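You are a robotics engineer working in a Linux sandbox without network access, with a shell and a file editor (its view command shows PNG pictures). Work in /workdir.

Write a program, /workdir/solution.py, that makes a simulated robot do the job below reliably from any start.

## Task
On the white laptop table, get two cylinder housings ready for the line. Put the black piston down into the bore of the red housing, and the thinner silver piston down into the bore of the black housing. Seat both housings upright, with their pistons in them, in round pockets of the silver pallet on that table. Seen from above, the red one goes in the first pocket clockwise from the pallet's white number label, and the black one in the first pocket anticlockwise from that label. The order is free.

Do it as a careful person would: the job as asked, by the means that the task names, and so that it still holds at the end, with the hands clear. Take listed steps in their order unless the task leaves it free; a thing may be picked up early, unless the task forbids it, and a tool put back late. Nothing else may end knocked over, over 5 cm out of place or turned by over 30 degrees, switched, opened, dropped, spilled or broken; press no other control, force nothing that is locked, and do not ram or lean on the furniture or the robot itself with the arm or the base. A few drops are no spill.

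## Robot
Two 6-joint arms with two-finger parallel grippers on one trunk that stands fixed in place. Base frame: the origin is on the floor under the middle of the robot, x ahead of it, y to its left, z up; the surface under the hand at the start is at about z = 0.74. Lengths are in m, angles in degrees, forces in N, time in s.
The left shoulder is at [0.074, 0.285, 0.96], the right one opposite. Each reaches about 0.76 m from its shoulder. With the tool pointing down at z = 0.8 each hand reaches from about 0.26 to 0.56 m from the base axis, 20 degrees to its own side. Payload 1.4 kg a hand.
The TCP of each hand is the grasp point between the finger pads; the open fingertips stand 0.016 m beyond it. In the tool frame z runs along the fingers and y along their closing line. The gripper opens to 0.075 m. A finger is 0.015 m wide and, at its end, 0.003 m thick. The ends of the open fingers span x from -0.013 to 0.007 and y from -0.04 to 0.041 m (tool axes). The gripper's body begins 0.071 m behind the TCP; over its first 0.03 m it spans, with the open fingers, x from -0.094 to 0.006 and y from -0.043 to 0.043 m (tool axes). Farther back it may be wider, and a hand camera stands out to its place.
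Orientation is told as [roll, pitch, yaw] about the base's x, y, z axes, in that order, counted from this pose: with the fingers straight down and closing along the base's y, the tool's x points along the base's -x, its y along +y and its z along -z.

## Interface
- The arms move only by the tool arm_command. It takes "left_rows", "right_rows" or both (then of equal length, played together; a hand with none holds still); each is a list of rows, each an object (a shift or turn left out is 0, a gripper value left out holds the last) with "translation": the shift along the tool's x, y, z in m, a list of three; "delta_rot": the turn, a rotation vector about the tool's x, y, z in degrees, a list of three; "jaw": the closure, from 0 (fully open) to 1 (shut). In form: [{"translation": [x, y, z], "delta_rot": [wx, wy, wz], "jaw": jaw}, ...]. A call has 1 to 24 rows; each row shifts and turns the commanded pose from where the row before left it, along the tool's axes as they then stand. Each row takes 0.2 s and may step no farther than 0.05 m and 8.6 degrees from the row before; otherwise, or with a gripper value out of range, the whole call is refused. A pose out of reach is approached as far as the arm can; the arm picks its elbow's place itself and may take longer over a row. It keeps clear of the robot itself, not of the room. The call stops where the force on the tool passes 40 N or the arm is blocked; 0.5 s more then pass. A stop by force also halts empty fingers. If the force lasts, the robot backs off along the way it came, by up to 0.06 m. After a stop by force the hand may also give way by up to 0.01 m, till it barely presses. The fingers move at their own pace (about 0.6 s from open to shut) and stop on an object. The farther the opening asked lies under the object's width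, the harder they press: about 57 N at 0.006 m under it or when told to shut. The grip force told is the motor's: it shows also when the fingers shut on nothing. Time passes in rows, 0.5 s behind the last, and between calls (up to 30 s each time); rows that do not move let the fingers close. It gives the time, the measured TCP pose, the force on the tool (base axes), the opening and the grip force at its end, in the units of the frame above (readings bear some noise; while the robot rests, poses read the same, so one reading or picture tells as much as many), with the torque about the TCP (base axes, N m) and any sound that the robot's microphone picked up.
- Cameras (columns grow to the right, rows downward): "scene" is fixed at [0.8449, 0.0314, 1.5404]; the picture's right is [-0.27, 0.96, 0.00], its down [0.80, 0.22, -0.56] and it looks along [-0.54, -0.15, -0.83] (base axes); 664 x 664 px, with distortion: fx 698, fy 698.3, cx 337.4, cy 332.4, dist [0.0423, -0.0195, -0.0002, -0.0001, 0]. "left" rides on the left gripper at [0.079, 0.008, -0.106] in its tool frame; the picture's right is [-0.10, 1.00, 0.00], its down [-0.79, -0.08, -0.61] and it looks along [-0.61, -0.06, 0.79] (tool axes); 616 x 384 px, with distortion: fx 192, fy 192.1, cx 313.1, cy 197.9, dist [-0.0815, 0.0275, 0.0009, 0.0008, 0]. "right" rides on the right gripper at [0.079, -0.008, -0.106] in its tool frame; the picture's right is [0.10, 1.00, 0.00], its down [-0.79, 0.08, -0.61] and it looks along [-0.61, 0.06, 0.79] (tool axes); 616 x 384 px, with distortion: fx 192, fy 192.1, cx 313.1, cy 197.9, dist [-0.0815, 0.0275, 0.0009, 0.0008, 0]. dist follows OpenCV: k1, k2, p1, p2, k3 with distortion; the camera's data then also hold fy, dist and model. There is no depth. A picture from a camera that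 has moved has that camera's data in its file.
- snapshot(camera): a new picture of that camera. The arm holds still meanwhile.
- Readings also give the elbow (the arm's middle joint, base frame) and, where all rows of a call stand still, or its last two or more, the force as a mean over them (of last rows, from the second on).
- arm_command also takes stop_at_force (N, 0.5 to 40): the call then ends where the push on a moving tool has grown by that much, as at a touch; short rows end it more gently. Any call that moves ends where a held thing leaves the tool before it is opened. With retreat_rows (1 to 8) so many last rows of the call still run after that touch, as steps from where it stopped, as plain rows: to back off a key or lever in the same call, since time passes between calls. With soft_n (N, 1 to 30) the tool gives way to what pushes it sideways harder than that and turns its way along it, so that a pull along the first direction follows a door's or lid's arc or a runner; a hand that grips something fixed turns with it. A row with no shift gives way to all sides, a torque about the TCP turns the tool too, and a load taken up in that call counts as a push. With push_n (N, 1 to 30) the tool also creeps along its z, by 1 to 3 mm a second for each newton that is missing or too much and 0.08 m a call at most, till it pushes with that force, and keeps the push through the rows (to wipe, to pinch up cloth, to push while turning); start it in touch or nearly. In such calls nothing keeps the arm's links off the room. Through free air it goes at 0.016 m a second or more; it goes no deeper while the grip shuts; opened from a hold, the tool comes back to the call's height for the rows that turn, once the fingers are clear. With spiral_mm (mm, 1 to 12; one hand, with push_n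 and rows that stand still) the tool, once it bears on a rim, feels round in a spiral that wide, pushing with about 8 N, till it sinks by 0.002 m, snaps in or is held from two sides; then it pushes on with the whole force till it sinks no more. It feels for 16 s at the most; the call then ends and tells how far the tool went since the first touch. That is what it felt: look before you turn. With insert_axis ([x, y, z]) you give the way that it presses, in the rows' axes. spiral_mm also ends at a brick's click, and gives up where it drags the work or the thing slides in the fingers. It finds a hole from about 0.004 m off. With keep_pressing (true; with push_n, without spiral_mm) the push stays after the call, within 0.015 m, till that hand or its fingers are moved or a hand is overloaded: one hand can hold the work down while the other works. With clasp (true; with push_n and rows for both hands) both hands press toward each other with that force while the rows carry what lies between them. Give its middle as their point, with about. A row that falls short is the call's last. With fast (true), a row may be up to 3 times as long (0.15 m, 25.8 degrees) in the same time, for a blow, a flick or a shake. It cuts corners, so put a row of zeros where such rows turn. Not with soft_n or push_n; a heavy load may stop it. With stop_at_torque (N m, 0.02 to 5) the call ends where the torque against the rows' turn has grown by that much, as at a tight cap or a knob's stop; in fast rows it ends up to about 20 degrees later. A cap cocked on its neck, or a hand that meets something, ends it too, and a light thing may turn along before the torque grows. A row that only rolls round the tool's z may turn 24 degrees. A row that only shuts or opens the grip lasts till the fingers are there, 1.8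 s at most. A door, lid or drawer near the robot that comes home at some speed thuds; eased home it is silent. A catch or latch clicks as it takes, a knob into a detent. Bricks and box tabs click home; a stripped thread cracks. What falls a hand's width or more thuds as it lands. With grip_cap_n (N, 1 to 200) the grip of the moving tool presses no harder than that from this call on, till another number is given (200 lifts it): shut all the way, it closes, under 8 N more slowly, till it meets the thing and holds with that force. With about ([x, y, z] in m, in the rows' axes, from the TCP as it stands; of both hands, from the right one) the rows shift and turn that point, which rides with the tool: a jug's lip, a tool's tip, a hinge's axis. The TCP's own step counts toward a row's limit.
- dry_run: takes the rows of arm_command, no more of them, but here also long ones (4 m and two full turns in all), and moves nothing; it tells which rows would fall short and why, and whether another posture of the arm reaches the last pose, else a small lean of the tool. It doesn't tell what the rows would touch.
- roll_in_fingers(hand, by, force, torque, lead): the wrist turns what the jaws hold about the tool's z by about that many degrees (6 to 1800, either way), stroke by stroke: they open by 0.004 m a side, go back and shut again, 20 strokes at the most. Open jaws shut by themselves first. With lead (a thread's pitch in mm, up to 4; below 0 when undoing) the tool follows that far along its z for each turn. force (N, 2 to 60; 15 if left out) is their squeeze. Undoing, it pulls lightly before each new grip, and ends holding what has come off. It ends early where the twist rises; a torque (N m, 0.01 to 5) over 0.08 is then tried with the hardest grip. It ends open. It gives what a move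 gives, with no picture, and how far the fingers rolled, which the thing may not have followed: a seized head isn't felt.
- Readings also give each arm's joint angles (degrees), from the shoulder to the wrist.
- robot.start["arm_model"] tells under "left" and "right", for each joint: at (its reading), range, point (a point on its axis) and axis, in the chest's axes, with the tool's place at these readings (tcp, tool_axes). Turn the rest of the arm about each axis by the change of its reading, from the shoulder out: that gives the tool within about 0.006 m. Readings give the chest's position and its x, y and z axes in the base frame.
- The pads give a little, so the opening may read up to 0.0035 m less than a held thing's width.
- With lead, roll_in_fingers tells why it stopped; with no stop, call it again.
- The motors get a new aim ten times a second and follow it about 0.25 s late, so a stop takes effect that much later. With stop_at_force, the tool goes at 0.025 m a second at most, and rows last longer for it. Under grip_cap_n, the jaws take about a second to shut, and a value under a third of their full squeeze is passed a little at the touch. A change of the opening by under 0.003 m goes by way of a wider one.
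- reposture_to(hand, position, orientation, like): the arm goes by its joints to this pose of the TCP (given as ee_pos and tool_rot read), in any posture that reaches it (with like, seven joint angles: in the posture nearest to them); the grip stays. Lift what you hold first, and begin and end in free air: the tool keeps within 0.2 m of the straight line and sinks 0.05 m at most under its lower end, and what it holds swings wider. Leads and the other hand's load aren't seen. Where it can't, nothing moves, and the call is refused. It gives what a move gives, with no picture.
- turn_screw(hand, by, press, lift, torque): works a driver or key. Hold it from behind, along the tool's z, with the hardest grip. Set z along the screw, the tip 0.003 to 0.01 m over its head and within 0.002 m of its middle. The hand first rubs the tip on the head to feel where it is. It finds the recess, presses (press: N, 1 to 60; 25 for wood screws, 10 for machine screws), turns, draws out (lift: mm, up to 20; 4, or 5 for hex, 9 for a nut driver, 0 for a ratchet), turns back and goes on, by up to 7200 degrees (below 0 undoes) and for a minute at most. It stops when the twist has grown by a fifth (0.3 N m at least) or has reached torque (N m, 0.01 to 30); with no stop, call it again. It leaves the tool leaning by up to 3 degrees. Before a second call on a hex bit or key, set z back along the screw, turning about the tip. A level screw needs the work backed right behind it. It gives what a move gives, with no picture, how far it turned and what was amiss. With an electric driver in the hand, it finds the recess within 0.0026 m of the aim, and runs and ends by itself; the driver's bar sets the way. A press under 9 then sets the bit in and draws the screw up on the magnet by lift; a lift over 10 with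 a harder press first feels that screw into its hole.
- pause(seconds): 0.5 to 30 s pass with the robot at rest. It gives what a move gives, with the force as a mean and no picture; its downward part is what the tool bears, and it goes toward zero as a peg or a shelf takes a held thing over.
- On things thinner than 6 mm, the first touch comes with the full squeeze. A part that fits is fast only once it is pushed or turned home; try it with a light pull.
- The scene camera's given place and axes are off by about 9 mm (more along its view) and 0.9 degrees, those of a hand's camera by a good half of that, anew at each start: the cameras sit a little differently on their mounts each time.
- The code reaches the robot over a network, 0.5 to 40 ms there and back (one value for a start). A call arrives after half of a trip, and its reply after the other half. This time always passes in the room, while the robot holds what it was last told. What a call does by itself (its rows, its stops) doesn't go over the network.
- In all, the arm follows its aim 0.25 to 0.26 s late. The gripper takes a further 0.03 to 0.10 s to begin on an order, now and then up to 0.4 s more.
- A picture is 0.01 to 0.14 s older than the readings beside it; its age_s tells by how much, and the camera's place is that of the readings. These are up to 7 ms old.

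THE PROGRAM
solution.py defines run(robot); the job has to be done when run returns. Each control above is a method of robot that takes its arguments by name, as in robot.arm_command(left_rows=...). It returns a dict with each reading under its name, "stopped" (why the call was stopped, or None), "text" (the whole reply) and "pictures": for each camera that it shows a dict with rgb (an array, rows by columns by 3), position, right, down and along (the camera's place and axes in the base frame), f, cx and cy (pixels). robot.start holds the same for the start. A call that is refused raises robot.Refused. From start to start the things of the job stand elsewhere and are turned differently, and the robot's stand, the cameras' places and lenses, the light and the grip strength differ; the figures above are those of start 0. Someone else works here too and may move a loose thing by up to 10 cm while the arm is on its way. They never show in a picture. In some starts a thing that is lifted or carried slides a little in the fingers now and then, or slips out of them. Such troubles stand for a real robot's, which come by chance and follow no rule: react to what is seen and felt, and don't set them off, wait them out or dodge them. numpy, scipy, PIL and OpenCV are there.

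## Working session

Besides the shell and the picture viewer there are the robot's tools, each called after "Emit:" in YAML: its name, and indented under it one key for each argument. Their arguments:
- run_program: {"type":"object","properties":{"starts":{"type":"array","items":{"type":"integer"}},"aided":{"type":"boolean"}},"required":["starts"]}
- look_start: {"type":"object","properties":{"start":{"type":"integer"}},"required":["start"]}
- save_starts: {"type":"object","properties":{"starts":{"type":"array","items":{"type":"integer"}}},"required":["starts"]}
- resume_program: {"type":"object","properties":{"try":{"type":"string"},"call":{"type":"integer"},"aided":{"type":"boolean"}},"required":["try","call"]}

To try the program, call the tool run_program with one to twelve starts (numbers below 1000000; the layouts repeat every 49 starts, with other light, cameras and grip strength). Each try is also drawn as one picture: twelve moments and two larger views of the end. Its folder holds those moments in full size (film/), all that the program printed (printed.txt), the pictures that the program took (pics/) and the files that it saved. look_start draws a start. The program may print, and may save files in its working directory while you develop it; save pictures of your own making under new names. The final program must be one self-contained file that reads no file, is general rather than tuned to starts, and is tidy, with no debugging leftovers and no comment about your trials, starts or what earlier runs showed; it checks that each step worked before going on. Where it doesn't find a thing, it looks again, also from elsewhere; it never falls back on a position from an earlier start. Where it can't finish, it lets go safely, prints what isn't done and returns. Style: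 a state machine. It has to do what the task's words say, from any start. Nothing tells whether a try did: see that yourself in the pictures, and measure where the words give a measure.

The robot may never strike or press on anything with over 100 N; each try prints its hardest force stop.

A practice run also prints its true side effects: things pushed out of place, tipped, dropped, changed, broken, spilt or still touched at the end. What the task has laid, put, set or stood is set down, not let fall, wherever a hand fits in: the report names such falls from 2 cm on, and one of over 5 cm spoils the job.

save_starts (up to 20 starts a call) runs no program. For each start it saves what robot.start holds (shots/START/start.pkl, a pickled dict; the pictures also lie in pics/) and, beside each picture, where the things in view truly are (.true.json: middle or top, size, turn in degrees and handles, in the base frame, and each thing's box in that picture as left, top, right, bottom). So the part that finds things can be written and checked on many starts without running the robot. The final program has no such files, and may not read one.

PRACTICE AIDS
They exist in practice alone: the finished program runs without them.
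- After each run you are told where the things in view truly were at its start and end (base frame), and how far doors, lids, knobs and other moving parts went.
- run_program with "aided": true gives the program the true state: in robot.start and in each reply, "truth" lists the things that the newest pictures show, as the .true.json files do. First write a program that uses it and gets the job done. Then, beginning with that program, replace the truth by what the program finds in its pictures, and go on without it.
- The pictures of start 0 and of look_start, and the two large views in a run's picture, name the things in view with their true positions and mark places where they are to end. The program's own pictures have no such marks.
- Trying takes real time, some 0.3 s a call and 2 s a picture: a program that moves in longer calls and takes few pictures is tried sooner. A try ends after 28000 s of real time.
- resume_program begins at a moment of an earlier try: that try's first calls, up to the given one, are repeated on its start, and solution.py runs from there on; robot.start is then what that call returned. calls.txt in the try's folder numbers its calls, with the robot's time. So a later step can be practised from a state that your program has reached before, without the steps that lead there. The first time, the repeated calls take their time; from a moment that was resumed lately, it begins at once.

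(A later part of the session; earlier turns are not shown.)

```bash
cd /workdir/dev; cat src/55_world.py src/60_plan.py
```

```text
# ---------------------------------------------------------------- what stands where

@dataclass
class Solid:
    """A box, or a cylinder about its z axis: the pose of its middle and its half sizes."""
    pose: np.ndarray
    half: np.ndarray
    is_round: bool = False

    def distance(self, points):
        local = np.abs((points - self.pose[:3, 3]) @ self.pose[:3, :3])
        beyond = [local[..., axis] - self.half[axis] for axis in range(3)]
        if self.is_round:
            beyond[:2] = [np.hypot(local[..., 0], local[..., 1]) - self.half[0]]
        return np.sqrt(sum(gap.clip(0) ** 2 for gap in beyond)) + np.maximum.reduce(beyond).clip(None, 0)


def box(pose, low, high):
    """A box by two opposite corners, in mm in a frame."""
    low, high = np.array(low) * MM, np.array(high) * MM
    return Solid(pose @ frame((low + high) / 2), (high - low) / 2)


TABLE = box(frame(TABLE_Z * Z), (-900, -1200, -200), (1500, 1200, 0))
HOUSING_TOP_Z = Pallet.top_z - Pallet.pocket_depth + RED_HOUSING.height
FLOORS = (TABLE_Z, Pallet.top_z, HOUSING_TOP_Z, TABLE_Z + Cell.laptop_height)


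class World:
    """The poses of the cell, the pallet and the parts, as far as they are known."""
    pocket_sides = {RED_HOUSING: -1, BLACK_HOUSING: 1}      # clockwise and anticlockwise from the label
    housing_for = {BLACK_PISTON: RED_HOUSING, SILVER_PISTON: BLACK_HOUSING}

    def __init__(self):
        self.cell = self.pallet = None
        self.parts = {}
        self.placed = set()
        self.failed_grips = defaultdict(list)       # of each part, the tool's axes
        self.false_finds = defaultdict(list)        # of each part, places where it proved not to be

    def seat(self, part):
        """The pose in which a part is to end."""
        if part.kind == "housing":
            return self.pallet @ frame([*Pallet.pocket * [1, self.pocket_sides[part]], -Pallet.pocket_depth])
        housing = self.housing_for[part]
        return (self.parts[housing] if housing in self.placed else self.seat(housing)) @ frame(BORE_FLOOR * Z)

    def over_pallet(self, place):
        return self.pallet is not None and np.all(np.abs(carry(inverse(self.pallet), place)[:2]) < Pallet.half_size)

    def on_pallet(self):
        return {part: pose for part, pose in self.parts.items() if self.over_pallet(part.middle(pose))}

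    def move_pallet(self, pose):
        """Take a new pose of the pallet; what stands on it goes with it."""
        pose = levelled(pose, Pallet.top_z)
        for part, before in self.on_pallet().items():
            self.parts[part] = pose @ inverse(self.pallet) @ before
        self.pallet = pose

    def floor_at(self, place):
        """Height of what a part would stand on at a place; None off the table."""
        if self.over_pallet(place):
            taken = any(length((pose[:3, 3] - place)[:2]) < part.radius for part, pose in self.parts.items() if part in self.placed)
            return HOUSING_TOP_Z if taken else Pallet.top_z
        spot = tuple(map(float, carry(inverse(self.cell), place)[:2]))
        for area, height in ((Cell.laptop, Cell.laptop_height), (Cell.table, 0)):
            if cv2.pointPolygonTest(np.float32(area), spot, False) > 0:
                return TABLE_Z + height
        return None

    def furniture(self):
        """The laptop and its lid, the next station, and the robot's own beam, trunk and shoulders."""
        lid = self.cell @ frame(29 * MM * Z, turn(125 * DEG * X))
        return [box(self.cell, (-370, -12, 0), (0, 250, 24)),
                box(lid, (-370, -4, -3), (0, 250, 7)),
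                box(self.cell, (445, -500, -200), (1200, 290, 85)),
                box(self.cell, (520, -500, 0), (1200, 290, 250)),
                box(frame(), (-60, -425, 825), (190, 425, 895)),
                box(frame(), (-60, -60, 825), (60, 60, 1400)),
                *(Solid(frame([0.06, y, 0.95]), np.array([0.07, 0.07, 0.06]), True) for y in (-0.3, 0.3))]

    def screened(self, eyes, places, solids=()):
        """Whether the furniture, or any of these solids, stands between eyes and places."""
        eyes, places = np.asarray(eyes)[..., None, :], np.asarray(places)[..., None, :]
        rays = places + (eyes - places) * np.linspace(0.2, 1, 25)[:, None] ** 2
        return np.any([solid.distance(rays).min(-1) < 0 for solid in [*self.furniture(), *solids]], 0)

    def pallet_block(self):
        return [] if self.pallet is None else [box(self.pallet, (*-Pallet.half_size / MM, -41), (*Pallet.half_size / MM, 0))]

    def obstacles(self, without=()):
        """All that stands on or over the table: the furniture, the plug and its lead, the pallet and the parts."""
        solids = self.furniture() + self.pallet_block() + [box(self.cell, (0, 152, 0), (36, 168, 30))]
        for start, end in zip(Cell.lead, Cell.lead[1:]):
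            stretch = self.cell @ frame([*start, 0], turn(bearing(end - start) * Z))
            solids.append(box(stretch, (0, -4, 0), (length(end - start) / MM, 4, 10)))
        for part, pose in self.parts.items():
            if part not in without:
                solids.append(Solid(pose @ frame(0.5 * part.height * Z), np.array([part.radius, part.radius, 0.5 * part.height]), True))
        return solids
# ---------------------------------------------------------------- planning
# A hold is the pose of a held part in the tool frame. The pads keep the part's axis in their plane, so a
# hold has one angle, its lean: how far the fingers lean from the vertical when the part is upright.

OPENING = {"housing": 58 * MM, "piston": 24 * MM}
GRIP_BELOW_TOP = {"housing": 10 * MM, "piston": 4 * MM}
FINGERTIP_Z = 16 * MM

# Spheres (x, y, z, radius in mm) that fill a finger, with y counted outward from its pad, and the hand.
FINGER_SPHERES = np.array(
    [(x, size, z, size) for xs, z, size in (((-1, 5), 14.5, 1.7), ((-7, -1, 4.5), 8, 2.3), ((-16, -6, 4), 0, 2.8),
                                            ((-25, -11, 3), -11, 4), ((-35, -16, 2), -24, 5.5), ((-49, -24, 0), -39, 8),
                                            ((-84, -62, -32, -2), -57, 11)) for x in xs]) * MM
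HAND_SPHERES = np.array(
    [(x, y, -77, 11) for x in (-83, -63, -43, -23, -3) for y in (-33, -11, 11, 33) if abs(y) > 20 or abs(x + 43) > 30]
    + [(x, y, z, 3) for x in (-91, 4) for y in (-40, 40) for z in (-73, -84)]
    + [(-44, 0, z, 31) for z in (-105, -130)] + [(-80, 0, -96, 17)] + [(x, 0, -124, 7) for x in range(0, 75, 15)]) * MM
CAMERA_SPHERE = np.array([0, 0, -18, 19]) * MM

# A part goes into its hole tilted: it lands short of the hole and slides toward its low edge till that edge
# finds the far wall. Each step gives its foot's place ahead of and above the pocket's floor or the bore's mouth,
# and the share of the tilt. From the landing on they aim beyond what the part can reach, so the soft arm presses.
SLIDES = {"housing": np.array([(-7, 14, 1), (-7, 1, 1), (0, -1, 1), (7, -2, 1), (3, -5, 0)]) * [MM, MM, 1],
          "piston": np.array([(-6, 10, 1), (-6, -3, 1), (1, -6, 1), (4, -10, 1), (0.5, -10, 0.35)]) * [MM, MM, 1]}
SLIDE_TILTS = {"housing": {8: 0, -8: 1.5}, "piston": {20: 0, 12: 0.3, 28: 0.3, -14: 1.5}}       # degrees: cost
SKEWS = {"housing": np.radians([0, 8]), "piston": np.radians([0, 8, 16, 25, 35, 45])}
DETOUR_COST = 6.0


def skew_cost(skew):
    return (skew / (12 * DEG)) ** 2


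def lean_of(axes_in_tool):
    return np.arctan2(-axes_in_tool[..., 0], -axes_in_tool[..., 2])


def hold_with(origin, lean):
    return frame(origin, tool_axes(0, lean, 0).T)


def squared_up(part, hold):
    """The hold as the closed pads make it: centred between them, with the part's axis in their plane."""
    gripped = (part.height - GRIP_BELOW_TOP[part.kind]) * Z
    turned = hold_with(np.zeros(3), lean_of(hold[:3, 2]))
    return shifted(turned, carry(hold, gripped) * [1, 0, 1] - carry(turned, gripped))


def load_spheres(part, hold):
    """Spheres that fill a held part, in the tool frame."""
    size = 4 * MM
    around = (part.radius - size) * heading(np.arange(8) * 45 * DEG)
    levels = (size,) if part.kind == "piston" else (size, part.height - size)
    points = np.vstack([around + z * Z for z in levels])
    return np.c_[carry(hold, points), np.full(len(points), size)]


@dataclass
class Grasp:
    cost: float
    axes: np.ndarray            # of the tool
    bite: float                 # how far the fingertips reach past the gripped point
    away: np.ndarray            # direction from which the hand comes and in which it lifts

    def tool(self, part, pose, back=0.0):
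        gripped = carry(pose, (part.height - GRIP_BELOW_TOP[part.kind]) * Z)
        return frame(gripped - self.axes[..., 2] * (FINGERTIP_Z - self.bite) + back * self.away, self.axes)


@dataclass
class Slide:
    cost: float
    spin: float                 # bearing of the hand
    plane: float                # bearing of the plane in which the arm bends
    tilt: float

    def tool(self, hold, target, step):
        ahead, up, share = step
        origin = target + np.asarray(np.sign(self.tilt) * ahead)[..., None] * heading(self.plane) + up * Z
        axes = turns(Z, self.plane) @ turns(Y, share * self.tilt) @ turns(Z, self.spin - self.plane)
        return frame(origin, axes) @ inverse(hold)

    def progress(self, foot, target):
        """How far a part's foot is ahead of and above the target."""
        return np.sign(self.tilt) * (foot - target) @ heading(self.plane), (foot - target)[2]


@dataclass
class SetDown:
    cost: float
    pose: np.ndarray            # of the part as it touches the table


class Planner:
    """Chooses poses and ways for one arm that keep clear of all that the world holds."""

    def __init__(self, arm, world):
        self.arm, self.world = arm, world

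    def strain(self, postures, opening, margins, without=(), load=np.zeros((0, 4))):
        """Cost of postures for coming near things and joint limits; infinite where they touch or are out of reach.

        `margins` are the gaps wished for at the fingers with their load, and at the rest of the arm.
        """
        costs = joint_strain(postures - self.arm.offsets[:6])
        valid = np.isfinite(costs)
        links = link_frames(self.arm.base, postures[valid])
        fingers = [(FINGER_SPHERES + [0, opening / 2, 0, 0]) * [1, side, 1, 1] for side in (-1, 1)]
        camera = np.r_[carry(self.arm.mount, CAMERA_SPHERE[:3]), CAMERA_SPHERE[3]]
        forearm = [(x, 0, FOREARM[2], 0.04) for x in np.linspace(0, FOREARM[0], 5)]
        wrist = [(0, 0, 0, 0.042)] + [(WRIST_LINK, 0, z, 0.036) for z in (0, 0.03, 0.058)]
        groups = [(links[-1], np.vstack([*fingers, load]), margins[0]), (links[-1], np.vstack([HAND_SPHERES, camera]), margins[1]),
                  (links[2], np.array(forearm), margins[1]), (links[3], np.array(wrist), margins[1])]
        solids = [TABLE, *self.world.obstacles(without)]
        lack = np.zeros((len(solids), valid.sum()))
        for (origins, axes), spheres, wished in groups:
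            middle = spheres[:, :3].mean(0)
            size = (length(spheres[:, :3] - middle) + spheres[:, 3]).max()
            for solid, worst in zip(solids, lack):
                near = solid.distance(origins + axes @ middle) < size + wished
                gaps = solid.distance(origins[near, None] + spheres[:, :3] @ axes[near].swapaxes(1, 2)) - spheres[:, 3]
                worst[near] = np.maximum(worst[near], 1 - gaps.min(1) / wished)
        costs[valid] += np.sum(3 * lack ** 2 + 30 * (lack - 0.7).clip(0) + 1000 * (lack - 1).clip(0), 0)
        return costs

    def close_strain(self, tools, *args, **options):
        """The strain of tool poses for work close to things, with a preference for a straight wrist."""
        postures = solve_joints(self.arm.base, tools)
        costs = self.strain(postures, *args, margins=(8 * MM, 20 * MM), **options)
        costs += np.nan_to_num(0.5 * postures[..., WRIST_YAW] ** 2 + 0.15 * postures[..., ROLL] ** 2)
        return np.where(costs < 25, costs, np.inf)

    def way(self, goal, margin, load=np.zeros((0, 4))):
        """Postures from here to a goal: the straight way in joint angles, raised or drawn in where it must be."""
        arm = self.arm
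        line = np.array([arm.joints, *arm.rows_to(arm.joints, goal, 0.55), goal])
        rises = np.array([0, 10, 20, 32, 46, 62, 80, 100, 125, 155, 190, 230]) * MM
        pulls = np.array([0, 20, 45, 80, 125]) * MM
        shifts = rises[:, None, None] * Z - pulls[:, None] * heading(line[:, SWING])[:, None, None]
        tools = shifted(tool_pose(arm.base, line)[:, None, None], shifts)
        postures = solve_joints(arm.base, tools)
        postures[:, 0, 0] = line
        costs = self.strain(postures, arm.width, (margin, margin + 10 * MM), load=load)
        costs[[0, -1], 0, 0] = 0
        nodes, edges = np.arange(costs.size).reshape(costs.shape), []
        for step in itertools.product((0, 1), (-1, 0, 1), (-1, 0, 1)):
            here, there = (tuple(slice(max(sign * d, 0), n + min(sign * d, 0)) for d, n in zip(step, costs.shape)) for sign in (-1, 1))
            distance = length(tools[there][..., :3, 3] - tools[here][..., :3, 3]) + 0.01
            edges.append(np.stack([distance * (1 + costs[here] + costs[there]), nodes[here], nodes[there]]).reshape(3, -1))
        weights, starts, ends = np.hstack(edges)[:, np.isfinite(np.hstack(edges)[0])]
        graph = sparse.csr_matrix((weights, (starts.astype(int), ends.astype(int))), (costs.size,) * 2)
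        before, route = dijkstra(graph, indices=0, return_predecessors=True)[1], [nodes[-1, 0, 0]]
        while route[-1] > 0:
            route.append(before[route[-1]])
        if route[-1] < 0 or costs.flat[route].max() > max(60, 1.2 * costs[1, 0, 0]):
            return None
        return list(postures.reshape(-1, 6)[route[-2::-1]])

    def viewpoint(self, target, distance, lean, roll, side, margin, load):
        """A posture from which the hand's camera sees a place from about this distance, or None.

        `side` is how far the hand is wished to point aside from the line from the shoulder to the place.
        """
        arm = self.arm
        aside, leans, farther = grid(span(90 * DEG, 15 * DEG), np.arange(-20, 51, 5) * DEG, [1, 1.2, 1.5, 1.9]).T
        axes = tool_axes(bearing(target - arm.base) + aside, leans, roll)
        sights = (axes @ unit(np.array([-0.33, 0, 1]))) * distance * farther[:, None]
        postures = solve_joints(arm.base, frame(target - sights - axes @ arm.mount[:3, 3], axes))
        costs = self.strain(postures, arm.width, (margin, margin), load=load)
        costs += (aside - side) ** 2 + 3 * (leans - lean) ** 2 + 2 * (farther - 1)
        costs += 5 * self.world.screened(target - sights, target)
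        return postures[costs.argmin()] if costs.min() < 12 else None

    def slide(self, part, hold):
        """The best way to slide a part that is held so into its place, or None."""
        target = self.entry(part)
        aside, tilts = grid(span(100 * DEG, 10 * DEG), list(SLIDE_TILTS[part.kind])).T
        spins = bearing(target - self.arm.base) + aside
        planes = np.nan_to_num(solve_joints(self.arm.base, frame(target, turns(Z, spins)) @ inverse(hold), stretch=True)[:, SWING])
        slides, steps = Slide(0, spins, planes, tilts * DEG), SLIDES[part.kind]
        sunk = steps[-1] * [0, part.kind == "piston", 1]
        without = [part, self.world.housing_for.get(part)]
        costs = np.max([self.close_strain(slides.tool(hold, target, step), OPENING[part.kind], without=without)
                        for step in (steps[0] + [0, 0.02, 0], steps[0], steps[0] + [0.015, -0.009, 0], sunk)], 0)
        lean = lean_of(hold[:3, 2]) - tilts * DEG
        costs += [SLIDE_TILTS[part.kind][tilt] for tilt in tilts] + 2 * (lean - 15 * DEG) ** 2 + 0.5 * aside ** 2
        best = costs.argmin()
        return Slide(costs[best], spins[best], planes[best], tilts[best] * DEG) if np.isfinite(costs[best]) else None

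    def entry(self, part):
        """The place from which the steps of a part's slide are counted."""
        seat = self.world.seat(part)[:3, 3]
        return seat if part.kind == "housing" else seat + (RED_HOUSING.height - BORE_FLOOR) * Z

    def free_spots(self, part):
        """A few places on the table, well within reach, where a part can be set down and taken again."""
        spots = carry(self.world.cell, grid(np.arange(0.06, 0.35, 0.02), np.arange(-0.06, 0.39, 0.02), [0.005]))
        gaps = np.min([solid.distance(spots) for solid in self.world.obstacles([part])], 0) - part.radius
        costs = 30 * (0.05 - gaps).clip(0) + 6 * np.abs(length((spots - self.arm.base)[:, :2]) - 0.41)
        chosen = []
        for spot in spots[np.argsort(costs)][np.sort(costs) < 1.5]:
            if all(length(spot - other) > 0.07 for other in chosen):
                chosen.append(spot)
        return chosen[:4]

    def set_down(self, part, hold):
        """The best way to put a held part on the table: so that it comes to stand upright, or else on its side."""
        lying = part.lying_tilt
        options = [(tilt * DEG, (tilt / 20) ** 2) for tilt in range(-30, 31, 10)] + [(-lying, DETOUR_COST), (lying, DETOUR_COST)]
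        poses, costs = [], []
        for rank, spot in enumerate(self.free_spots(part)):
            for (tilt, cost), aside in itertools.product(options, span(150 * DEG, 30 * DEG)):
                axes = turn((bearing(spot - self.arm.base) + aside) * Z) @ turn(tilt * Y)
                poses.append(frame(part.resting(spot, axes[:, 2], TABLE_Z)[:3, 3], axes))
                costs.append(cost + 0.1 * rank + (abs(tilt) == lying) * abs(np.cos(aside)))
        if not poses:
            return None
        tools = np.array(poses) @ inverse(hold)
        costs += np.max([self.close_strain(shifted(tools, up * Z), OPENING[part.kind], without=[part]) for up in (0, 0.04)], 0)
        return SetDown(costs.min(), poses[costs.argmin()]) if np.isfinite(costs.min()) else None

    def grasps(self, part, skew):
        """For each lean at which a part can be taken where it lies, the best grasp whose closing line is so skew to it."""
        pose, opening = self.world.parts[part], OPENING[part.kind]
        aside, leans, skews = grid(span(175 * DEG, 7 * DEG), span(145 * DEG, 5 * DEG), sorted({-skew, skew})).T
        spins = bearing(pose[:3, 3] - self.arm.base) + aside
        axes = upright_to(pose[:3, 2]) @ turns(Z, spins) @ turns(X, skews) @ tool_axes(0, leans, 0)
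        downward = axes[:, 2, 2] < -0.45
        axes, leans, found = axes[downward], leans[downward], {}
        like_failed = sum(np.exp(4 * (np.sum(axes * failed, (1, 2)) - 3)) for failed in self.world.failed_grips[part])
        for (bite, shallow), slant in itertools.product(((6 * MM, 0), (3 * MM, 1.5)), (0, 3)):
            away = Z - slant * axes[..., 2]
            grasps = Grasp(0, axes, bite, unit(away - axes[..., 1] * axes[:, 2:, 1]))
            costs = self.close_strain(grasps.tool(part, pose), opening, without=[part])
            costs += shallow + 0.07 * slant + skew_cost(skew) + 1.5 * like_failed
            for back in (0.03, 0.06):
                left = np.isfinite(costs)
                tools = grasps.tool(part, pose, back)[left]
                costs[left] += 0.5 * self.close_strain(tools, opening, without=[part])
                costs[left] += 2 * self.world.screened((tools @ self.arm.mount)[:, :3, 3], part.middle(pose))
            for index in np.flatnonzero(np.isfinite(costs)):
                if leans[index] not in found or costs[index] < found[leans[index]].cost:
                    found[leans[index]] = Grasp(costs[index], axes[index], bite, grasps.away[index])
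        return sorted(found.values(), key=lambda grasp: grasp.cost)

    def onward(self, part, hold, detour):
        """The better of sliding a held part into its place and setting it down for a new grip, or None."""
        slide = self.slide(part, hold)
        if slide and slide.cost < detour:
            return slide
        down = self.set_down(part, hold)
        steps = [slide, down and replace(down, cost=down.cost + detour)]
        return min(filter(None, steps), key=lambda step: step.cost, default=None)

    def grasp(self, part, detour):
        """The grasp that is best together with the putting down that it allows, or None."""
        pose, best = self.world.parts[part], Grasp(np.inf, None, None, None)
        for skew in SKEWS[part.kind]:
            for grasp in self.grasps(part, skew) if skew_cost(skew) + 1 < best.cost else []:
                if grasp.cost < best.cost:
                    step = self.onward(part, squared_up(part, inverse(grasp.tool(part, pose)) @ pose), detour)
                    if step and grasp.cost + step.cost < best.cost:
                        best = replace(grasp, cost=grasp.cost + step.cost)
        return best if np.isfinite(best.cost) else None

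    def still_suits(self, grasp, part, planned):
        """Whether a grasp that was planned for one pose of a part will do for the pose that it has now."""
        pose = self.world.parts[part]
        if length(pose[:3, 3] - planned[:3, 3]) > 20 * MM or angle_between(pose[:3, 2], planned[:3, 2]) > 6 * DEG:
            return False
        return self.close_strain(grasp.tool(part, pose)[None], OPENING[part.kind], without=[part])[0] < grasp.cost + 2
```

```bash
cd /workdir/dev; cat src/65_watch.py; echo ------; cat dbg.py
```

```text
# ---------------------------------------------------------------- keeping track

PALLET_SUPPORT = 0.45
PALLET_NOISE = [0.5 * MM] * 3 + [0.15 * DEG] * 3
PART_NOISE = [1 * MM] * 6
HEIGHT, HEIGHT_AND_TILT, WHOLE_POSE = [2], [2, 3, 4], [0, 1, 2, 3, 4, 5]


def discover(view, world, part, centre, half, shunned=()):
    """Look for a part within `half` of a place, on anything that it might rest on; whether it was found."""
    taken = [(other.middle(pose), other.radius + 4 * MM) for other, pose in world.parts.items() if other not in world.placed | {part}]
    taken += [(place, 15 * MM) for place in shunned]

    def possible(place, floor):
        return (world.floor_at(place) == floor and all(length((place - middle)[:2]) > size for middle, size in taken)
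                and not world.screened(view.eye, [*place[:2], floor + part.height], world.pallet_block()))

    fits = {floor: search_part(view, part, centre, half, floor, functools.partial(possible, floor=floor)) for floor in FLOORS}
    floors = [floor for floor, fit in fits.items() if fit and possible(part.middle(fit.pose), floor)]
    if floors:
        floor = max(floors, key=lambda floor: fits[floor].evidence)
        world.parts[part] = come_to_rest(part, fits[floor].pose, fits[floor].covariance, floor)
    return bool(floors)


def come_to_rest(part, pose, covariance, floor):
    """A fitted pose brought onto its floor, mostly along the line of sight, where the fit is least sure."""
    pose = shifted(pose, covariance[:3, 2] / (covariance[2, 2] + PART_NOISE[2] ** 2) * (floor - part.lowest(pose)))
    upright = abs(pose[2, 2]) > np.cos(8 * DEG)
    return part.resting(part.middle(pose), np.sign(pose[2, 2]) * Z if upright else pose[:3, 2], floor)


class Observer:
    """Brings the world and an arm's offsets up to date from that arm's pictures."""

    def __init__(self, arm, world):
        self.arm, self.world = arm, world

    def pallet(self, view, held=()):
        """Whether the pallet shows within a finger's width of where it was."""
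        clear = view.without([*self.world.on_pallet().items(), *held])
        guess, _ = best_shift(clear, Pallet, self.world.pallet, grid(span(15 * MM, MM), span(15 * MM, MM), span(5 * MM, 5 * MM)))
        fit = fit_outline(clear, Pallet, guess, [5 * MM] * 3 + [1.5 * DEG] * 3, reach=3)
        if fit.support < PALLET_SUPPORT or fit.evidence < 20:
            return False
        self.world.move_pallet(self.arm.correct(view, fit, levelled(fit.pose, Pallet.top_z), HEIGHT_AND_TILT, PALLET_NOISE))
        return True

    def part(self, view, part, half, anew=False):
        """Whether a loose part shows within `half` of where it was; `anew` also asks how it lies."""
        world = self.world
        on_pallet = part in world.on_pallet()
        if on_pallet:
            self.pallet(view)
        pose, shape = world.parts[part], part.sunk if on_pallet else part
        floor = world.floor_at(part.middle(pose)) or TABLE_Z
        clear = view.without((other, at) for other, at in world.parts.items() if length(at[:3, 3] - view.eye) < length(pose[:3, 3] - view.eye))
        fit = fit_resting(clear, part, [part.middle(pose)], half, floor) if anew and not on_pallet else None
        fit = fit or fit_part(clear, shape, [pose], half, 2 * DEG if tilt_of(pose) < DEG else 6 * DEG)
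        if fit is None:
            return False
        if not on_pallet:
            pose = self.arm.correct(view, fit, shifted(fit.pose, (floor - part.lowest(fit.pose)) * Z), HEIGHT, PART_NOISE)
            fit = replace(fit, pose=come_to_rest(part, pose, fit.covariance, floor))
        world.parts[part] = right_way_up(view, part, fit.pose) if anew and part.kind == "housing" else fit.pose
        return True

    def neighbours(self, view, part):
        """Place anew the loose parts near a part, which the fingers must miss."""
        world = self.world
        for other, pose in list(world.parts.items()):
            if other != part and other not in world.on_pallet() and length(pose[:3, 3] - world.parts[part][:3, 3]) < 0.12:
                fit = fit_part(view, other, [pose], 16 * MM, 2 * DEG if tilt_of(pose) < DEG else 6 * DEG)
                if fit:
                    world.parts[other] = come_to_rest(other, fit.pose, fit.covariance, other.lowest(pose))

    def hold(self, view, part, hold):
        """The hold as the picture shows it; the part may have sunk or turned between the pads."""
        tool, shape = self.arm.tool, part.aloft
        gripped = frame(carry(hold, (part.height - GRIP_BELOW_TOP[part.kind]) * Z))
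        closing = tool[:3, 1]
        across = unit(np.cross(closing, part.middle(tool @ hold) - view.eye))
        shifts = grid(np.arange(11) * MM, span(2 * MM, MM)) @ [closing * closing[2] - Z, across]
        turned = [gripped @ frame(rotation=turn(angle * Y)) @ inverse(gripped) @ hold for angle in span(35 * DEG, 7 * DEG)]
        starts = sorted((best_shift(view, shape, tool @ guess, shifts) for guess in turned), key=lambda start: -start[1])
        axes, spread = np.c_[across, closing, np.cross(across, closing)], np.array([1.5 * MM, 0.5 * MM, 0.6 * MM, 0.5 * DEG, 2 * DEG, 0.5 * DEG])
        kept, *slid = (fit_outline(view, shape, pose, spread, axes, 3) for pose in [tool @ hold] + [pose for pose, _ in starts[:3]])
        best = max(kept, *slid, key=lambda fit: 1.2 * fit.evidence + 3 if fit is kept else fit.evidence)
        if best.support < 0.3:
            return hold
        seen = inverse(tool) @ best.pose
        return hold_with(seen[:3, 3], lean_of(seen[:3, 2]))

    def housing(self, view, part, held=()):
        """Whether a housing shows in its pocket, where it is placed anew."""
        fit = fit_outline(view.without(held), part.sunk, self.world.seat(part), [0.8 * MM] * 2 + [0.2 * MM] + [0.3 * DEG] * 3, reach=2.5)
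        if fit.support > 0.3:
            self.world.parts[part] = fit.pose
        return fit.support > 0.3

    def seating(self, view, part):
        """How much better a housing fits down in its pocket than any other way, from -1 to 1, and the best other pose."""
        seat, shape = self.world.seat(part), part.sunk
        on_rim = [part.resting(seat[:3, 3] - MM * way, unit(Z + 0.115 * way), seat[2, 3]) for way in heading(np.arange(6) * 60 * DEG)]
        down, *rivals = (fit_outline(view, shape, pose, [0.4 * MM] * 2 + [0.2 * MM] + [0.3 * DEG] * 3, reach=2) for pose in [seat, *on_rim])
        loose = fit_part(view, shape, [shifted(seat, Pallet.pocket_depth * Z), *on_rim], 12 * MM, 4 * DEG)
        if loose and (length(loose.pose[:3, 3] - seat[:3, 3]) > 3.5 * MM or tilt_of(loose.pose) > 4 * DEG):
            rivals.append(loose)
        rival = max(rivals, key=lambda fit: fit.evidence)
        if max(down.support, rival.support) < 0.35:
            return -1.0, None
        return (down.evidence - rival.evidence) / max(down.evidence, rival.evidence), rival.pose

    def piston_seated(self, view, part):
        """Whether the end of a piston's rod shows in the bore, at the height that it has when it is right down."""
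        seat = self.world.seat(part)
        pose, score = best_shift(view, RodEnd(part), seat, grid(span(MM, 0.5 * MM), span(MM, 0.5 * MM), np.arange(-3, 26) * MM))
        return score > 5 and pose[2, 3] - seat[2, 3] < 5 * MM
------
# ---- debugging tail
import pickle, time
np.set_printoptions(precision=1, suppress=True, linewidth=200)
LOG, TEXT, CUR = [], open('log.txt', 'w'), dict(t=0, truth=None, job=None, state='')
def say(*a): print(*a, file=TEXT, flush=True)
def truth_of(p):
    ts = CUR['truth'] or []
    get = lambda n: [t for t in ts if t['name'].startswith(n)]
    c = get({'black housing': 'small-bore housing', 'black piston': 'large piston', 'silver piston': 'small piston'}.get(str(p), 'large-bore housing'))
    k = get('fourth pocket' if p in (RED_HOUSING, BLACK_PISTON) else 'second pocket')
    if not c or not k: return ''
    t = min(c, key=lambda t: length(np.subtract(t['centre'], k[0]['top'])))
    return f"TRUE {(np.subtract(t['centre'], k[0]['top']) / MM).round()} t{t['tilt']}"
def keep(view, kind, **more):
    J = CUR['job']
    LOG.append(dict(k='look', n=sum(e['k'] == 'look' for e in LOG), kind=kind, state=CUR['state'], part=str(J.part), rgb=view.rgb.astype(np.uint8), t=CUR['t'],
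                    view={k: x for k, x in vars(view).items() if k not in ('rgb', 'light', 'smoothed')}, parts={str(p): x for p, x in J.world.parts.items()},
                    pallet=J.world.pallet, cell=J.world.cell, hold=J.hold, truth=CUR['truth'], placed=[str(p) for p in J.world.placed], **more))
    say('    look', LOG[-1]['n'], kind)
class Spy:
    def __init__(s, robot): s.r = robot; s.start = robot.start; s.Refused = robot.Refused; s.calls = 0
    def __getattr__(s, name):
        def call(**k):
            r = getattr(s.r, name)(**k); s.calls += 1
            CUR['t'] = r.get('time_s', CUR['t']); CUR['truth'] = r.get('truth', CUR['truth']); CUR['reply'] = r
            if name == 'arm_command':
                side = 'left' if 'left_rows' in k else 'right'
                LOG.append(dict(k='cmd', call=s.calls, state=CUR['state'], rows=len(k[side + '_rows']), t=CUR['t'], f=r[side + '_contact_force'], pos=r[side + '_ee_pos'], w=r[side + '_width']))
                if r['stopped'] or 'out of reach' in r['text'] or 'sound' in r['text']: say('    STOP/SOUND', r['stopped'], [l for l in r['text'].split('\n') if 'reach' in l or 'sound' in l], r[side + '_contact_force'])
            return r
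        return call
def wrap(cls, name, after=None, before=None):
    f = getattr(cls, name)
    def g(self, *a, **k):
        b = before and before(self, *a, **k)
        r = f(self, *a, **k)
        if after: after(r, b, self, *a, **k)
        return r
    g.__name__ = name; setattr(cls, name, g)
wrap(Arm, 'look', lambda v, b, A: keep(v, A.side, read=A.read, width=A.width, mount=A.mount, offsets=A.offsets, tool=A.tool, doubt=A.doubt.copy(), shoulder=A.shoulder))
wrap(Job, 'scene_view', lambda v, b, J: keep(v, 'scene'))
def state_before(J, name):
    CUR['state'] = name; say(f"{CUR['t']:6.1f} c{J.robot.calls} {name} {J.part} {J.arm.side[0]} w{J.arm.width/MM:.1f} q{(J.arm.read/DEG).round()} cpu{time.process_time():.0f}")
    if name == 'approach':
        T = J.grasp.tool(J.part, J.world.parts[J.part]); ax = J.world.parts[J.part][:3, 2]
        say(f'    grasp cost {J.grasp.cost:.1f} lean {lean_of(ax@T[:3,:3])/DEG:.0f} skew {np.arcsin(ax@T[:3,1])/DEG:.0f} bite {J.grasp.bite/MM:.0f} away {J.grasp.away} at {J.world.parts[J.part][:3,3]/MM} tilt {tilt_of(J.world.parts[J.part])/DEG:.0f}')
    if name == 'grip': say('    grasp error (tool)', (J.arm.tool[:3, 3] - J.grasp.tool(J.part, J.world.parts[J.part])[:3, 3]) @ J.arm.tool[:3, :3] / MM)
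    if name == 'land': say(f'    slide cost {J.step.cost:.1f} tilt {J.step.tilt/DEG:.0f} off', off(J), 'droop', J.arm.droop / DEG)
def off(J):
    u = heading(J.step.plane); return np.array([u, np.cross(Z, u), Z]) @ ((J.arm.tool @ J.hold)[:3, 3] - J.planner.entry(J.part)) / MM
for n in 'survey choose calibrate find_pallet search approach grip lift carry align land slide inspect put_aside recover give_up finish'.split():
    wrap(Job, n, before=functools.partial(state_before, name=n))
wrap(Job, 'press', lambda r, b, J, *a: say('    pressed to', off(J), CUR['reply'][J.arm.side + '_contact_force']))
wrap(Arm, 'nudge', None, lambda A, *a: say('    before nudge', off(CUR['job'])))
wrap(Arm, 'find_mount', lambda r, b, A, v: say('    mount', r, A.mount[:3, 3] / MM))
wrap(Arm, 'correct', lambda r, b, A, v, fit, truth, known, noise: say(f'    correct sup {fit.support:.2f} ev {fit.evidence:.0f} dev', (twist_between(fit.pose, truth) * np.r_[[1e3] * 3, [57.3] * 3])[known], 'offs', A.offsets * np.r_[[57.3] * 6, 1e3, 1e3]))
wrap(Observer, 'pallet', lambda r, b, O, *a: say('    pallet', r, 'moved', (twist_between(b, O.world.pallet) * np.r_[[1e3] * 3, [57.3] * 3])[[0, 1, 5]]), lambda O, *a: O.world.pallet)
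wrap(Observer, 'part', lambda r, b, O, v, p, *a, **k: say('    part', r, 'moved', (O.world.parts[p][:3, 3] - b[:3, 3]) / MM, f'tilt {tilt_of(O.world.parts[p])/DEG:.0f}'), lambda O, v, p, *a, **k: O.world.parts[p])
wrap(Observer, 'hold', lambda r, b, O, v, p, h: say('    hold', r[:3, 3] / MM, f'lean {lean_of(r[:3,2])/DEG:.1f} change', (r[:3, 3] - h[:3, 3]) / MM, f'{(lean_of(r[:3,2])-lean_of(h[:3,2]))/DEG:.1f}', 'KEPT' if r is h else '', f'est {((O.arm.tool@r@frame(.5*p.height*Z))[:3,3]-O.world.seat(O.world.housing_for.get(p,p))[:3,3])/MM} t{tilt_of(O.arm.tool@r)/DEG:.0f}' if CUR['state'] == 'align' else '', truth_of(p) if CUR['state'] == 'align' else ''))
wrap(Observer, 'seating', lambda r, b, O, v, p: say(f'    seating {r[0]:.2f}', truth_of(p)))
wrap(Observer, 'housing', lambda r, b, O, v, p, *a: say('    housing', r, (O.world.parts[p][:3, 3] - O.world.seat(p)[:3, 3]) / MM, f'tilt {tilt_of(O.world.parts[p])/DEG:.1f}'))
wrap(Observer, 'piston_seated', lambda r, b, O, v, p: say('    piston', r, CUR['shift'], truth_of(p)))
def spy_fn(name, after):
    f = globals()[name]
    def g(*a, **k):
        r = f(*a, **k); after(r, *a, **k); return r
    globals()[name] = g
spy_fn('best_shift', lambda r, v, sh, g, s: isinstance(sh, RodEnd) and CUR.update(shift=((r[0][:3, 3] - g[:3, 3]) / MM, round(float(r[1]), 1))))
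spy_fn('fit_part', lambda r, v, p, g, *a, **k: CUR['state'] not in ('survey', 'search') and say(f'      fit {p} x{len(g)}', r and f'sup {r.support:.2f} seen {r.seen:.2f} ev {r.evidence:.0f} z {r.pose[2,3]/MM:.1f} tilt {tilt_of(r.pose)/DEG:.1f}'))
spy_fn('discover', lambda r, v, W, p, *a: say('    discover', p, r, r and W.parts[p][:3, 3] / MM, r and round(tilt_of(W.parts[p]) / DEG)))
spy_fn('search_pallet', lambda r, *a: say(f'    search_pallet {r.support:.2f}', r.pose[:3, 3] / MM, round(bearing(r.pose[:3, 0]) / DEG)))
def run(robot):
    J = CUR['job'] = Job(Spy(robot))
    try: J.run()
    except Exception:
        import traceback; say(traceback.format_exc()); raise
    finally: pickle.dump(LOG, open('log.pkl', 'wb'))
```

```bash
cd /workdir/dev; cat src/70_job.py
```

```text
# ---------------------------------------------------------------- the job

JOB = (RED_HOUSING, BLACK_HOUSING, BLACK_PISTON, SILVER_PISTON)
PARKED = np.array([30, -25, 95, 70, 0, 0]) * DEG
CALIBRATION_LOOKS = ((0.27, 0, 0), (0.21, 25, 30), (0.17, 5, -20), (0.24, 35, -30), (0.2, -10, 40), (0.3, 15, 0))   # distance, lean, roll
LOOKOUTS = np.array([[90, -70], [110, 80], [300, 40], [120, 300], [310, 260], [260, -200], [-120, 330]]) * MM      # in the cell's frame
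APPROACH = ((60 * MM, 25 * MM), (28 * MM, 8 * MM), (0, 4 * MM))     # stand-off, and how far around to seek the part
HOVER = np.array([0, 20 * MM, 0])
# Where a part's foot is when it has landed well (least and most ahead, most above), and how high at most when it is in.
LANDED = {"housing": (-16 * MM, 0, 6.5 * MM), "piston": (-11 * MM, -1 * MM, 2.5 * MM)}
DOWN = {"housing": 1.7 * MM, "piston": -4 * MM}
AT_FAR_WALL = 2 * MM
INSPECTIONS = ((20, 0), (40, 0), (20, 45), (20, -45))                # lean, and bearing aside
IN_PLANE = (SWING, WRIST_YAW, ROLL)                                  # the joints that rest during a slide
VISITS_A_PART = {"search": 24, "grip": 8, "recover": 8, None: 16}
MOST_STATES = 600


class Job:
    """The state machine: each state is a method that returns the next state, or None at the end."""

    def __init__(self, robot):
        self.robot, self.world = robot, World()
        self.arms = [Arm(robot, side) for side in ("right", "left")]
        self.scene_pose = None
        self.part = self.grasp = self.hold = self.step = None
        self.visits, self.outlooks = Counter(), Counter()
        self.confirmed, self.given_up = set(), set()
        self.margin = 20 * MM

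    def run(self):
        state = self.survey
        for _ in range(MOST_STATES):
            name = state.__name__
            self.visits[name, self.part] += 1
            if self.visits[name, self.part] > VISITS_A_PART.get(name, VISITS_A_PART[None]) and self.part not in self.given_up:
                state = self.give_up
            try:
                state = state()
            except Interrupted as reason:
                print(f"{name}: {reason}")
                state = self.recover
            if state is None:
                break
        self.finish()

    # ------------------------------------------------------------ means that the states share

    @property
    def planner(self):
        return Planner(self.arm, self.world)

    @property
    def observer(self):
        return Observer(self.arm, self.world)

    @property
    def load(self):
        return np.zeros((0, 4)) if self.hold is None else load_spheres(self.part, self.hold)

    @property
    def held(self):
        return [] if self.hold is None else [(self.part, self.arm.tool @ self.hold)]

    @property
    def detour(self):
        """What it costs to set the part down for a new grip; more with each time."""
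        return DETOUR_COST * (1 + self.visits["put_aside", self.part])

    def has_part(self):
        return -4.5 * MM < self.arm.width - 2 * self.part.cylinders[-1][0] < 3 * MM

    def go(self, goal):
        margin = self.margin if self.arm.calibrated else 45 * MM
        postures = self.planner.way(goal, margin, self.load)
        if postures is None:
            raise Interrupted("no clear way")
        self.arm.travel(postures, 0.6)

    def go_to_see(self, place, distance, lean, roll=0.0, side=0.0):
        """Take the hand's camera to where it sees a place; whether there is such a posture."""
        margin = self.margin if self.arm.calibrated else 45 * MM
        posture = self.planner.viewpoint(place, distance, lean, roll, side, margin, self.load)
        if posture is not None:
            self.go(posture)
        return posture is not None

    def back_off(self):
        """Move the hand a little way up or in toward the shoulder, whichever leaves it more at ease."""
        arm = self.arm
        shifts = grid([0, 12 * MM, 25 * MM], [0, 20 * MM]) @ [-heading(arm.joints[SWING]), Z]
        tools = shifted(arm.tool, shifts[1:])
        arm.move(tools[self.planner.strain(solve_joints(arm.base, tools), arm.width, (self.margin,) * 2, load=self.load).argmin()], in_air=False)

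    def park(self):
        self.go(parked(self.arm) + self.arm.offsets[:6])

    def scene_view(self):
        picture = self.robot.snapshot(camera="scene")["pictures"]["scene"]
        return View(picture, camera_pose(picture) if self.scene_pose is None else self.scene_pose)

    def next_outlook(self, thing, place):
        """One more view in which to seek a thing, each time from somewhere else, with the square to search in it."""
        turn_number = self.outlooks[thing] % (3 + len(LOOKOUTS))
        self.outlooks[thing] += 1
        if turn_number == 2 or (turn_number < 2 and place is None):
            self.park()
            return self.scene_view(), carry(self.world.cell, Cell.work_middle), 0.45
        if turn_number > 2:
            place = carry(self.world.cell, [*LOOKOUTS[turn_number - 3], 0])
        if turn_number > 0:
            self.go_to_see(place, 0.22, 10 * DEG)
        return self.arm.look().without(self.held), place, 0.14

    def slide_tool(self, step):
        return self.step.tool(self.hold, self.planner.entry(self.part), step)

    def press(self, steps, pace):
        """Play steps of the slide; how far ahead of and above its hole the part's foot then is."""
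        self.arm.travel([self.arm.posture(self.slide_tool(step)) for step in steps], pace, IN_PLANE, in_air=False)
        return self.step.progress((self.arm.tool @ self.hold)[:3, 3], self.planner.entry(self.part))

    def leave(self, state):
        """Lift the held part well clear of its hole before going on to a state."""
        above = (self.arm.tool @ self.hold)[2, 3] - self.planner.entry(self.part)[2]
        self.arm.rise(max(30 * MM - above, 5 * MM))
        return state

    def let_go(self, pose):
        """Open the fingers, note where the part is left and lift the hand off it."""
        self.arm.set_opening(OPENING[self.part.kind])
        self.world.parts[self.part], self.hold = pose, None
        self.confirmed.clear()
        self.arm.rise(35 * MM)

    # ------------------------------------------------------------ the states

    def survey(self):
        """Draw both arms back, then find the furniture, the pallet and the parts in the scene camera's picture."""
        for arm in self.arms:
            arm.travel([parked(arm)], 0.8)
        view = self.scene_view()
        fit = search_cell(view)
        if fit.support < 0.28:
            return self.survey
        middle = fit.pose @ frame(Cell.work_middle)
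        self.world.cell = levelled(middle, TABLE_Z) @ frame(-Cell.work_middle)
        self.scene_pose = view.pose = levelled(middle, TABLE_Z) @ inverse(middle) @ view.pose
        centre = carry(self.world.cell, Cell.work_middle)
        fit = search_pallet(view, centre, 0.4)
        if fit.support > PALLET_SUPPORT:
            self.world.move_pallet(fit.pose)
        for part in PARTS:
            discover(view, self.world, part, centre, 0.4)
        return self.choose

    def choose(self):
        """Take up the next part that can be taken: the housings first, the farther pocket before the nearer."""
        world = self.world
        if world.pallet is None:
            return self.find_pallet
        waiting = [part for part in JOB if part not in world.placed | self.given_up
                   and (part.kind == "housing" or world.housing_for[part] in world.placed)]
        for self.part in sorted(waiting, key=lambda part: (part.kind, -length(world.seat(part)[:2, 3] - self.arm.base[:2]))):
            if self.part not in world.parts:
                return self.search if self.arm.calibrated else self.calibrate
            if self.choose_arm():
                return self.approach if self.arm.calibrated else self.calibrate
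        if waiting:
            return self.search if self.arm.calibrated else self.calibrate
        for self.part in JOB[::-1]:
            if self.part in world.placed - self.confirmed - self.given_up:
                return self.inspect
        return None

    def choose_arm(self):
        """Plan the grasp, with the other arm if that does much better; whether there is one."""
        other, = (arm for arm in self.arms if arm is not self.arm)
        self.grasp = self.planner.grasp(self.part, self.detour)
        if self.grasp is None or self.grasp.cost > 4:
            grasp = Planner(other, self.world).grasp(self.part, self.detour)
            if grasp and (self.grasp is None or grasp.cost + 2 < self.grasp.cost):
                self.park()
                self.arm, self.grasp = other, grasp
        return self.grasp is not None

    def calibrate(self):
        """Learn how the camera sits on the hand from the fingers, and the joints' offsets from views of the pallet."""
        arm, pallet, mounted, looks = self.arm, self.world.pallet, False, 0
        arm.set_opening(FULL_OPEN)
        for distance, lean, roll in CALIBRATION_LOOKS:
            if not self.go_to_see(pallet[:3, 3], distance, lean * DEG, roll * DEG):
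                continue
            view = arm.look()
            mounted = mounted or arm.find_mount(view)
            fit = search_pallet(view.without(self.world.on_pallet().items()), pallet[:3, 3], 0.06)
            if mounted and fit.support > PALLET_SUPPORT:
                arm.correct(view, fit, pallet, WHOLE_POSE, PALLET_NOISE)
                looks += 1
            if looks == 3:
                arm.calibrated = True
                return self.choose
        self.outlooks[Pallet] = 2
        return self.find_pallet

    def find_pallet(self):
        """Look once more for the pallet, which is not where it was thought to be."""
        pallet = self.world.pallet
        self.outlooks[Pallet] = max(self.outlooks[Pallet], 1)
        view, centre, half = self.next_outlook(Pallet, None if pallet is None else pallet[:3, 3])
        fit = search_pallet(view, centre, half)
        if fit.support < PALLET_SUPPORT:
            return self.find_pallet
        self.world.move_pallet(fit.pose)
        return self.choose if self.hold is None else self.carry

    def search(self):
        """Look once more for a part that is not where it was thought to be."""
        pose = self.world.parts.get(self.part)
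        view, centre, half = self.next_outlook(self.part, None if pose is None else self.part.middle(pose))
        shunned = self.world.false_finds[self.part] if view.eye[2] > 1.4 else ()
        return self.choose if discover(view, self.world, self.part, centre, half, shunned) else self.search

    def approach(self):
        """Bring the open fingers round the part, looking at it again at each stage."""
        arm, part, parts = self.arm, self.part, self.world.parts
        planned = parts[part]
        self.go(arm.posture(self.grasp.tool(part, planned, APPROACH[0][0])))
        arm.set_opening(OPENING[part.kind])
        for stage, (back, half) in enumerate(APPROACH):
            if stage:
                arm.move(self.grasp.tool(part, parts[part], back))
            view = arm.look()
            if not self.observer.part(view, part, half, anew=stage == 0):
                self.world.false_finds[part].append(part.middle(parts[part]))
                return self.search
            if stage == 0:
                self.observer.neighbours(view, part)
                if not self.planner.still_suits(self.grasp, part, planned):
                    return self.choose
        arm.home_in(self.grasp.tool(part, parts[part]), 2.5 * MM)
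        return self.grip

    def grip(self):
        """Close the fingers; their opening tells whether they have the part."""
        arm, part = self.arm, self.part
        arm.set_opening(0)
        if not self.has_part():
            self.world.failed_grips[part].append(self.grasp.axes)
            arm.set_opening(OPENING[part.kind])
            arm.move(shifted(arm.tool, APPROACH[0][0] * self.grasp.away))
            return self.choose
        self.hold = squared_up(part, inverse(arm.tool) @ self.world.parts.pop(part))
        self.outlooks[part] = 0
        return self.lift

    def lift(self):
        self.arm.move(shifted(self.arm.tool, 50 * MM * self.grasp.away), 0.4)
        self.hold = self.observer.hold(self.arm.look(), self.part, self.hold)
        return self.carry

    def carry(self):
        """Take the part to just over its place, if it can be slid in as it is held."""
        if not self.has_part():
            return self.recover
        self.step = self.planner.onward(self.part, self.hold, self.detour)
        if not isinstance(self.step, Slide):
            return self.put_aside
        self.go(self.arm.posture(self.slide_tool(SLIDES[self.part.kind][0] + HOVER)))
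        return self.align

    def align(self):
        """Come down to the start of the slide, looking at the held part and at its hole in the same pictures."""
        arm, part, first = self.arm, self.part, SLIDES[self.part.kind][0]
        for step in (first + HOVER, first):
            before = self.slide_tool(step)
            arm.home_in(before, 4 * MM)
            if not self.has_part():
                return self.recover
            view = arm.look()
            self.hold = self.observer.hold(view, part, self.hold)
            if not self.observer.pallet(view, self.held):
                return self.leave(self.find_pallet)
            if part.kind == "piston" and not self.observer.housing(view, self.world.housing_for[part], self.held):
                self.world.placed.discard(self.world.housing_for[part])
                return self.leave(self.put_aside)
            change = twist_between(before, self.slide_tool(step))
            if length(change[:3]) > 10 * MM or length(change[3:]) > 7 * DEG:
                return self.leave(self.carry)
        arm.home_in(self.slide_tool(first), 3 * MM)
        arm.nudge(self.hold[:3, 3], self.planner.entry(part), heading(self.step.plane + 90 * DEG))
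        return self.land

    def land(self):
        """Lower the tilted part till it bears on the near rim of its hole."""
        least, most, highest = LANDED[self.part.kind]
        for deeper in (0, 3 * MM, 6 * MM):
            ahead, above = self.press([SLIDES[self.part.kind][1] - [0, deeper, 0]], 0.1)
            if above < highest:
                return self.slide if least < ahead < most or above < highest - 3.5 * MM else self.leave(self.align)
        return self.leave(self.align)

    def slide(self):
        """Slide the part into its hole and set it straight; let go if it has sunk as far as it should."""
        part = self.part
        *sliding, home = SLIDES[part.kind][2:]
        for farther in np.outer([0, 4 * MM, 8 * MM], X):
            ahead, above = self.press(sliding[-1:] + farther if farther.any() else sliding, 0.06)
            if ahead > AT_FAR_WALL or above < DOWN["piston"]:
                break
        _, above = self.press([home + farther], 0.2)
        if not self.has_part():
            return self.recover
        if above > DOWN[part.kind] and (part.kind == "piston" or self.visits["slide", part] % 3):
            return self.leave(self.align)
        self.let_go(self.world.seat(part))
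        return self.inspect

    def inspect(self):
        """Look at the part's pocket: the housing must be down in it, and the piston down in the housing."""
        world, part = self.world, self.part
        housing = world.housing_for.get(part, part)
        world.placed.add(part)
        seating, piston_down = 0, part == housing
        for lean, side in INSPECTIONS:
            self.go_to_see(carry(world.seat(housing), 0.5 * housing.height * Z), 0.15, lean * DEG, side=side * DEG)
            view = self.arm.look()
            if not self.observer.pallet(view):
                return self.find_pallet
            score, elsewhere = self.observer.seating(view, housing)
            seating += score
            if seating > 0.25 and self.observer.housing(view, housing):
                piston_down = piston_down or self.observer.piston_seated(view, part)
                if piston_down:
                    self.confirmed |= {part, housing}
                    return self.choose
            if seating < -0.7:
                break
        astray = part if seating > 0.25 else housing
        print(f"the {astray} is not seated")
        world.placed.discard(astray)
        if astray == housing and elsewhere is not None:
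            world.parts[housing] = elsewhere
            return self.choose
        self.part = astray
        return self.search

    def put_aside(self):
        """Set the held part down on the table, where it can be gripped anew."""
        arm, part = self.arm, self.part
        down = self.planner.set_down(part, self.hold)
        if down is None:
            raise Interrupted("no room on the table")
        tool = down.pose @ inverse(self.hold)
        self.go(arm.posture(shifted(tool, 40 * MM * Z)))
        arm.move(shifted(tool, 20 * MM * Z))
        arm.move(shifted(tool, -5 * MM * Z), 0.12, in_air=False)
        axis = Z if tilt_of(down.pose) < 45 * DEG else down.pose[:3, 2]
        self.let_go(part.resting(part.middle(down.pose), axis, TABLE_Z))
        return self.choose

    def recover(self):
        """After a move that ended early: see whether the part is still held, draw back and keep farther off things."""
        arm, part = self.arm, self.part
        if self.world.cell is None:
            return self.survey
        arm.play([{}, {}])
        if self.hold is not None and not self.has_part():
            print(f"the {part} has slipped out")
            place = part.middle(arm.tool @ self.hold)
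            self.let_go(part.resting(place, Z, self.world.floor_at(place) or TABLE_Z))
            return self.search
        self.margin = min(self.margin + 5 * MM, 35 * MM)
        if self.hold is None and self.grasp:
            self.world.failed_grips[part].append(self.grasp.axes)
        self.back_off()
        return self.choose if self.hold is None else self.carry

    def give_up(self):
        """Leave the part, on the table if it is in the hand, and go on with the others."""
        self.given_up.add(self.part)
        if self.world.pallet is None or self.part is None:
            return None
        return self.choose if self.hold is None else self.put_aside

    def finish(self):
        """Let go of what is still held, draw the arm back and say what is not done."""
        for action in [self.put_aside] * (self.hold is not None) + [self.park] * (self.world.cell is not None):
            try:
                action()
            except Interrupted as reason:
                print(f"{action.__name__}: {reason}")
        for part in JOB:
            if part not in self.world.placed:
                print(f"Not done: the {part} is not in its place.")
        if self.world.placed.issuperset(JOB):
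            print("Done: both housings are in their pockets, each with its piston.")


def parked(arm):
    return PARKED * [np.sign(arm.shoulder[1]), 1, 1, 1, 1, 1]


def run(robot):
    Job(robot).run()
```

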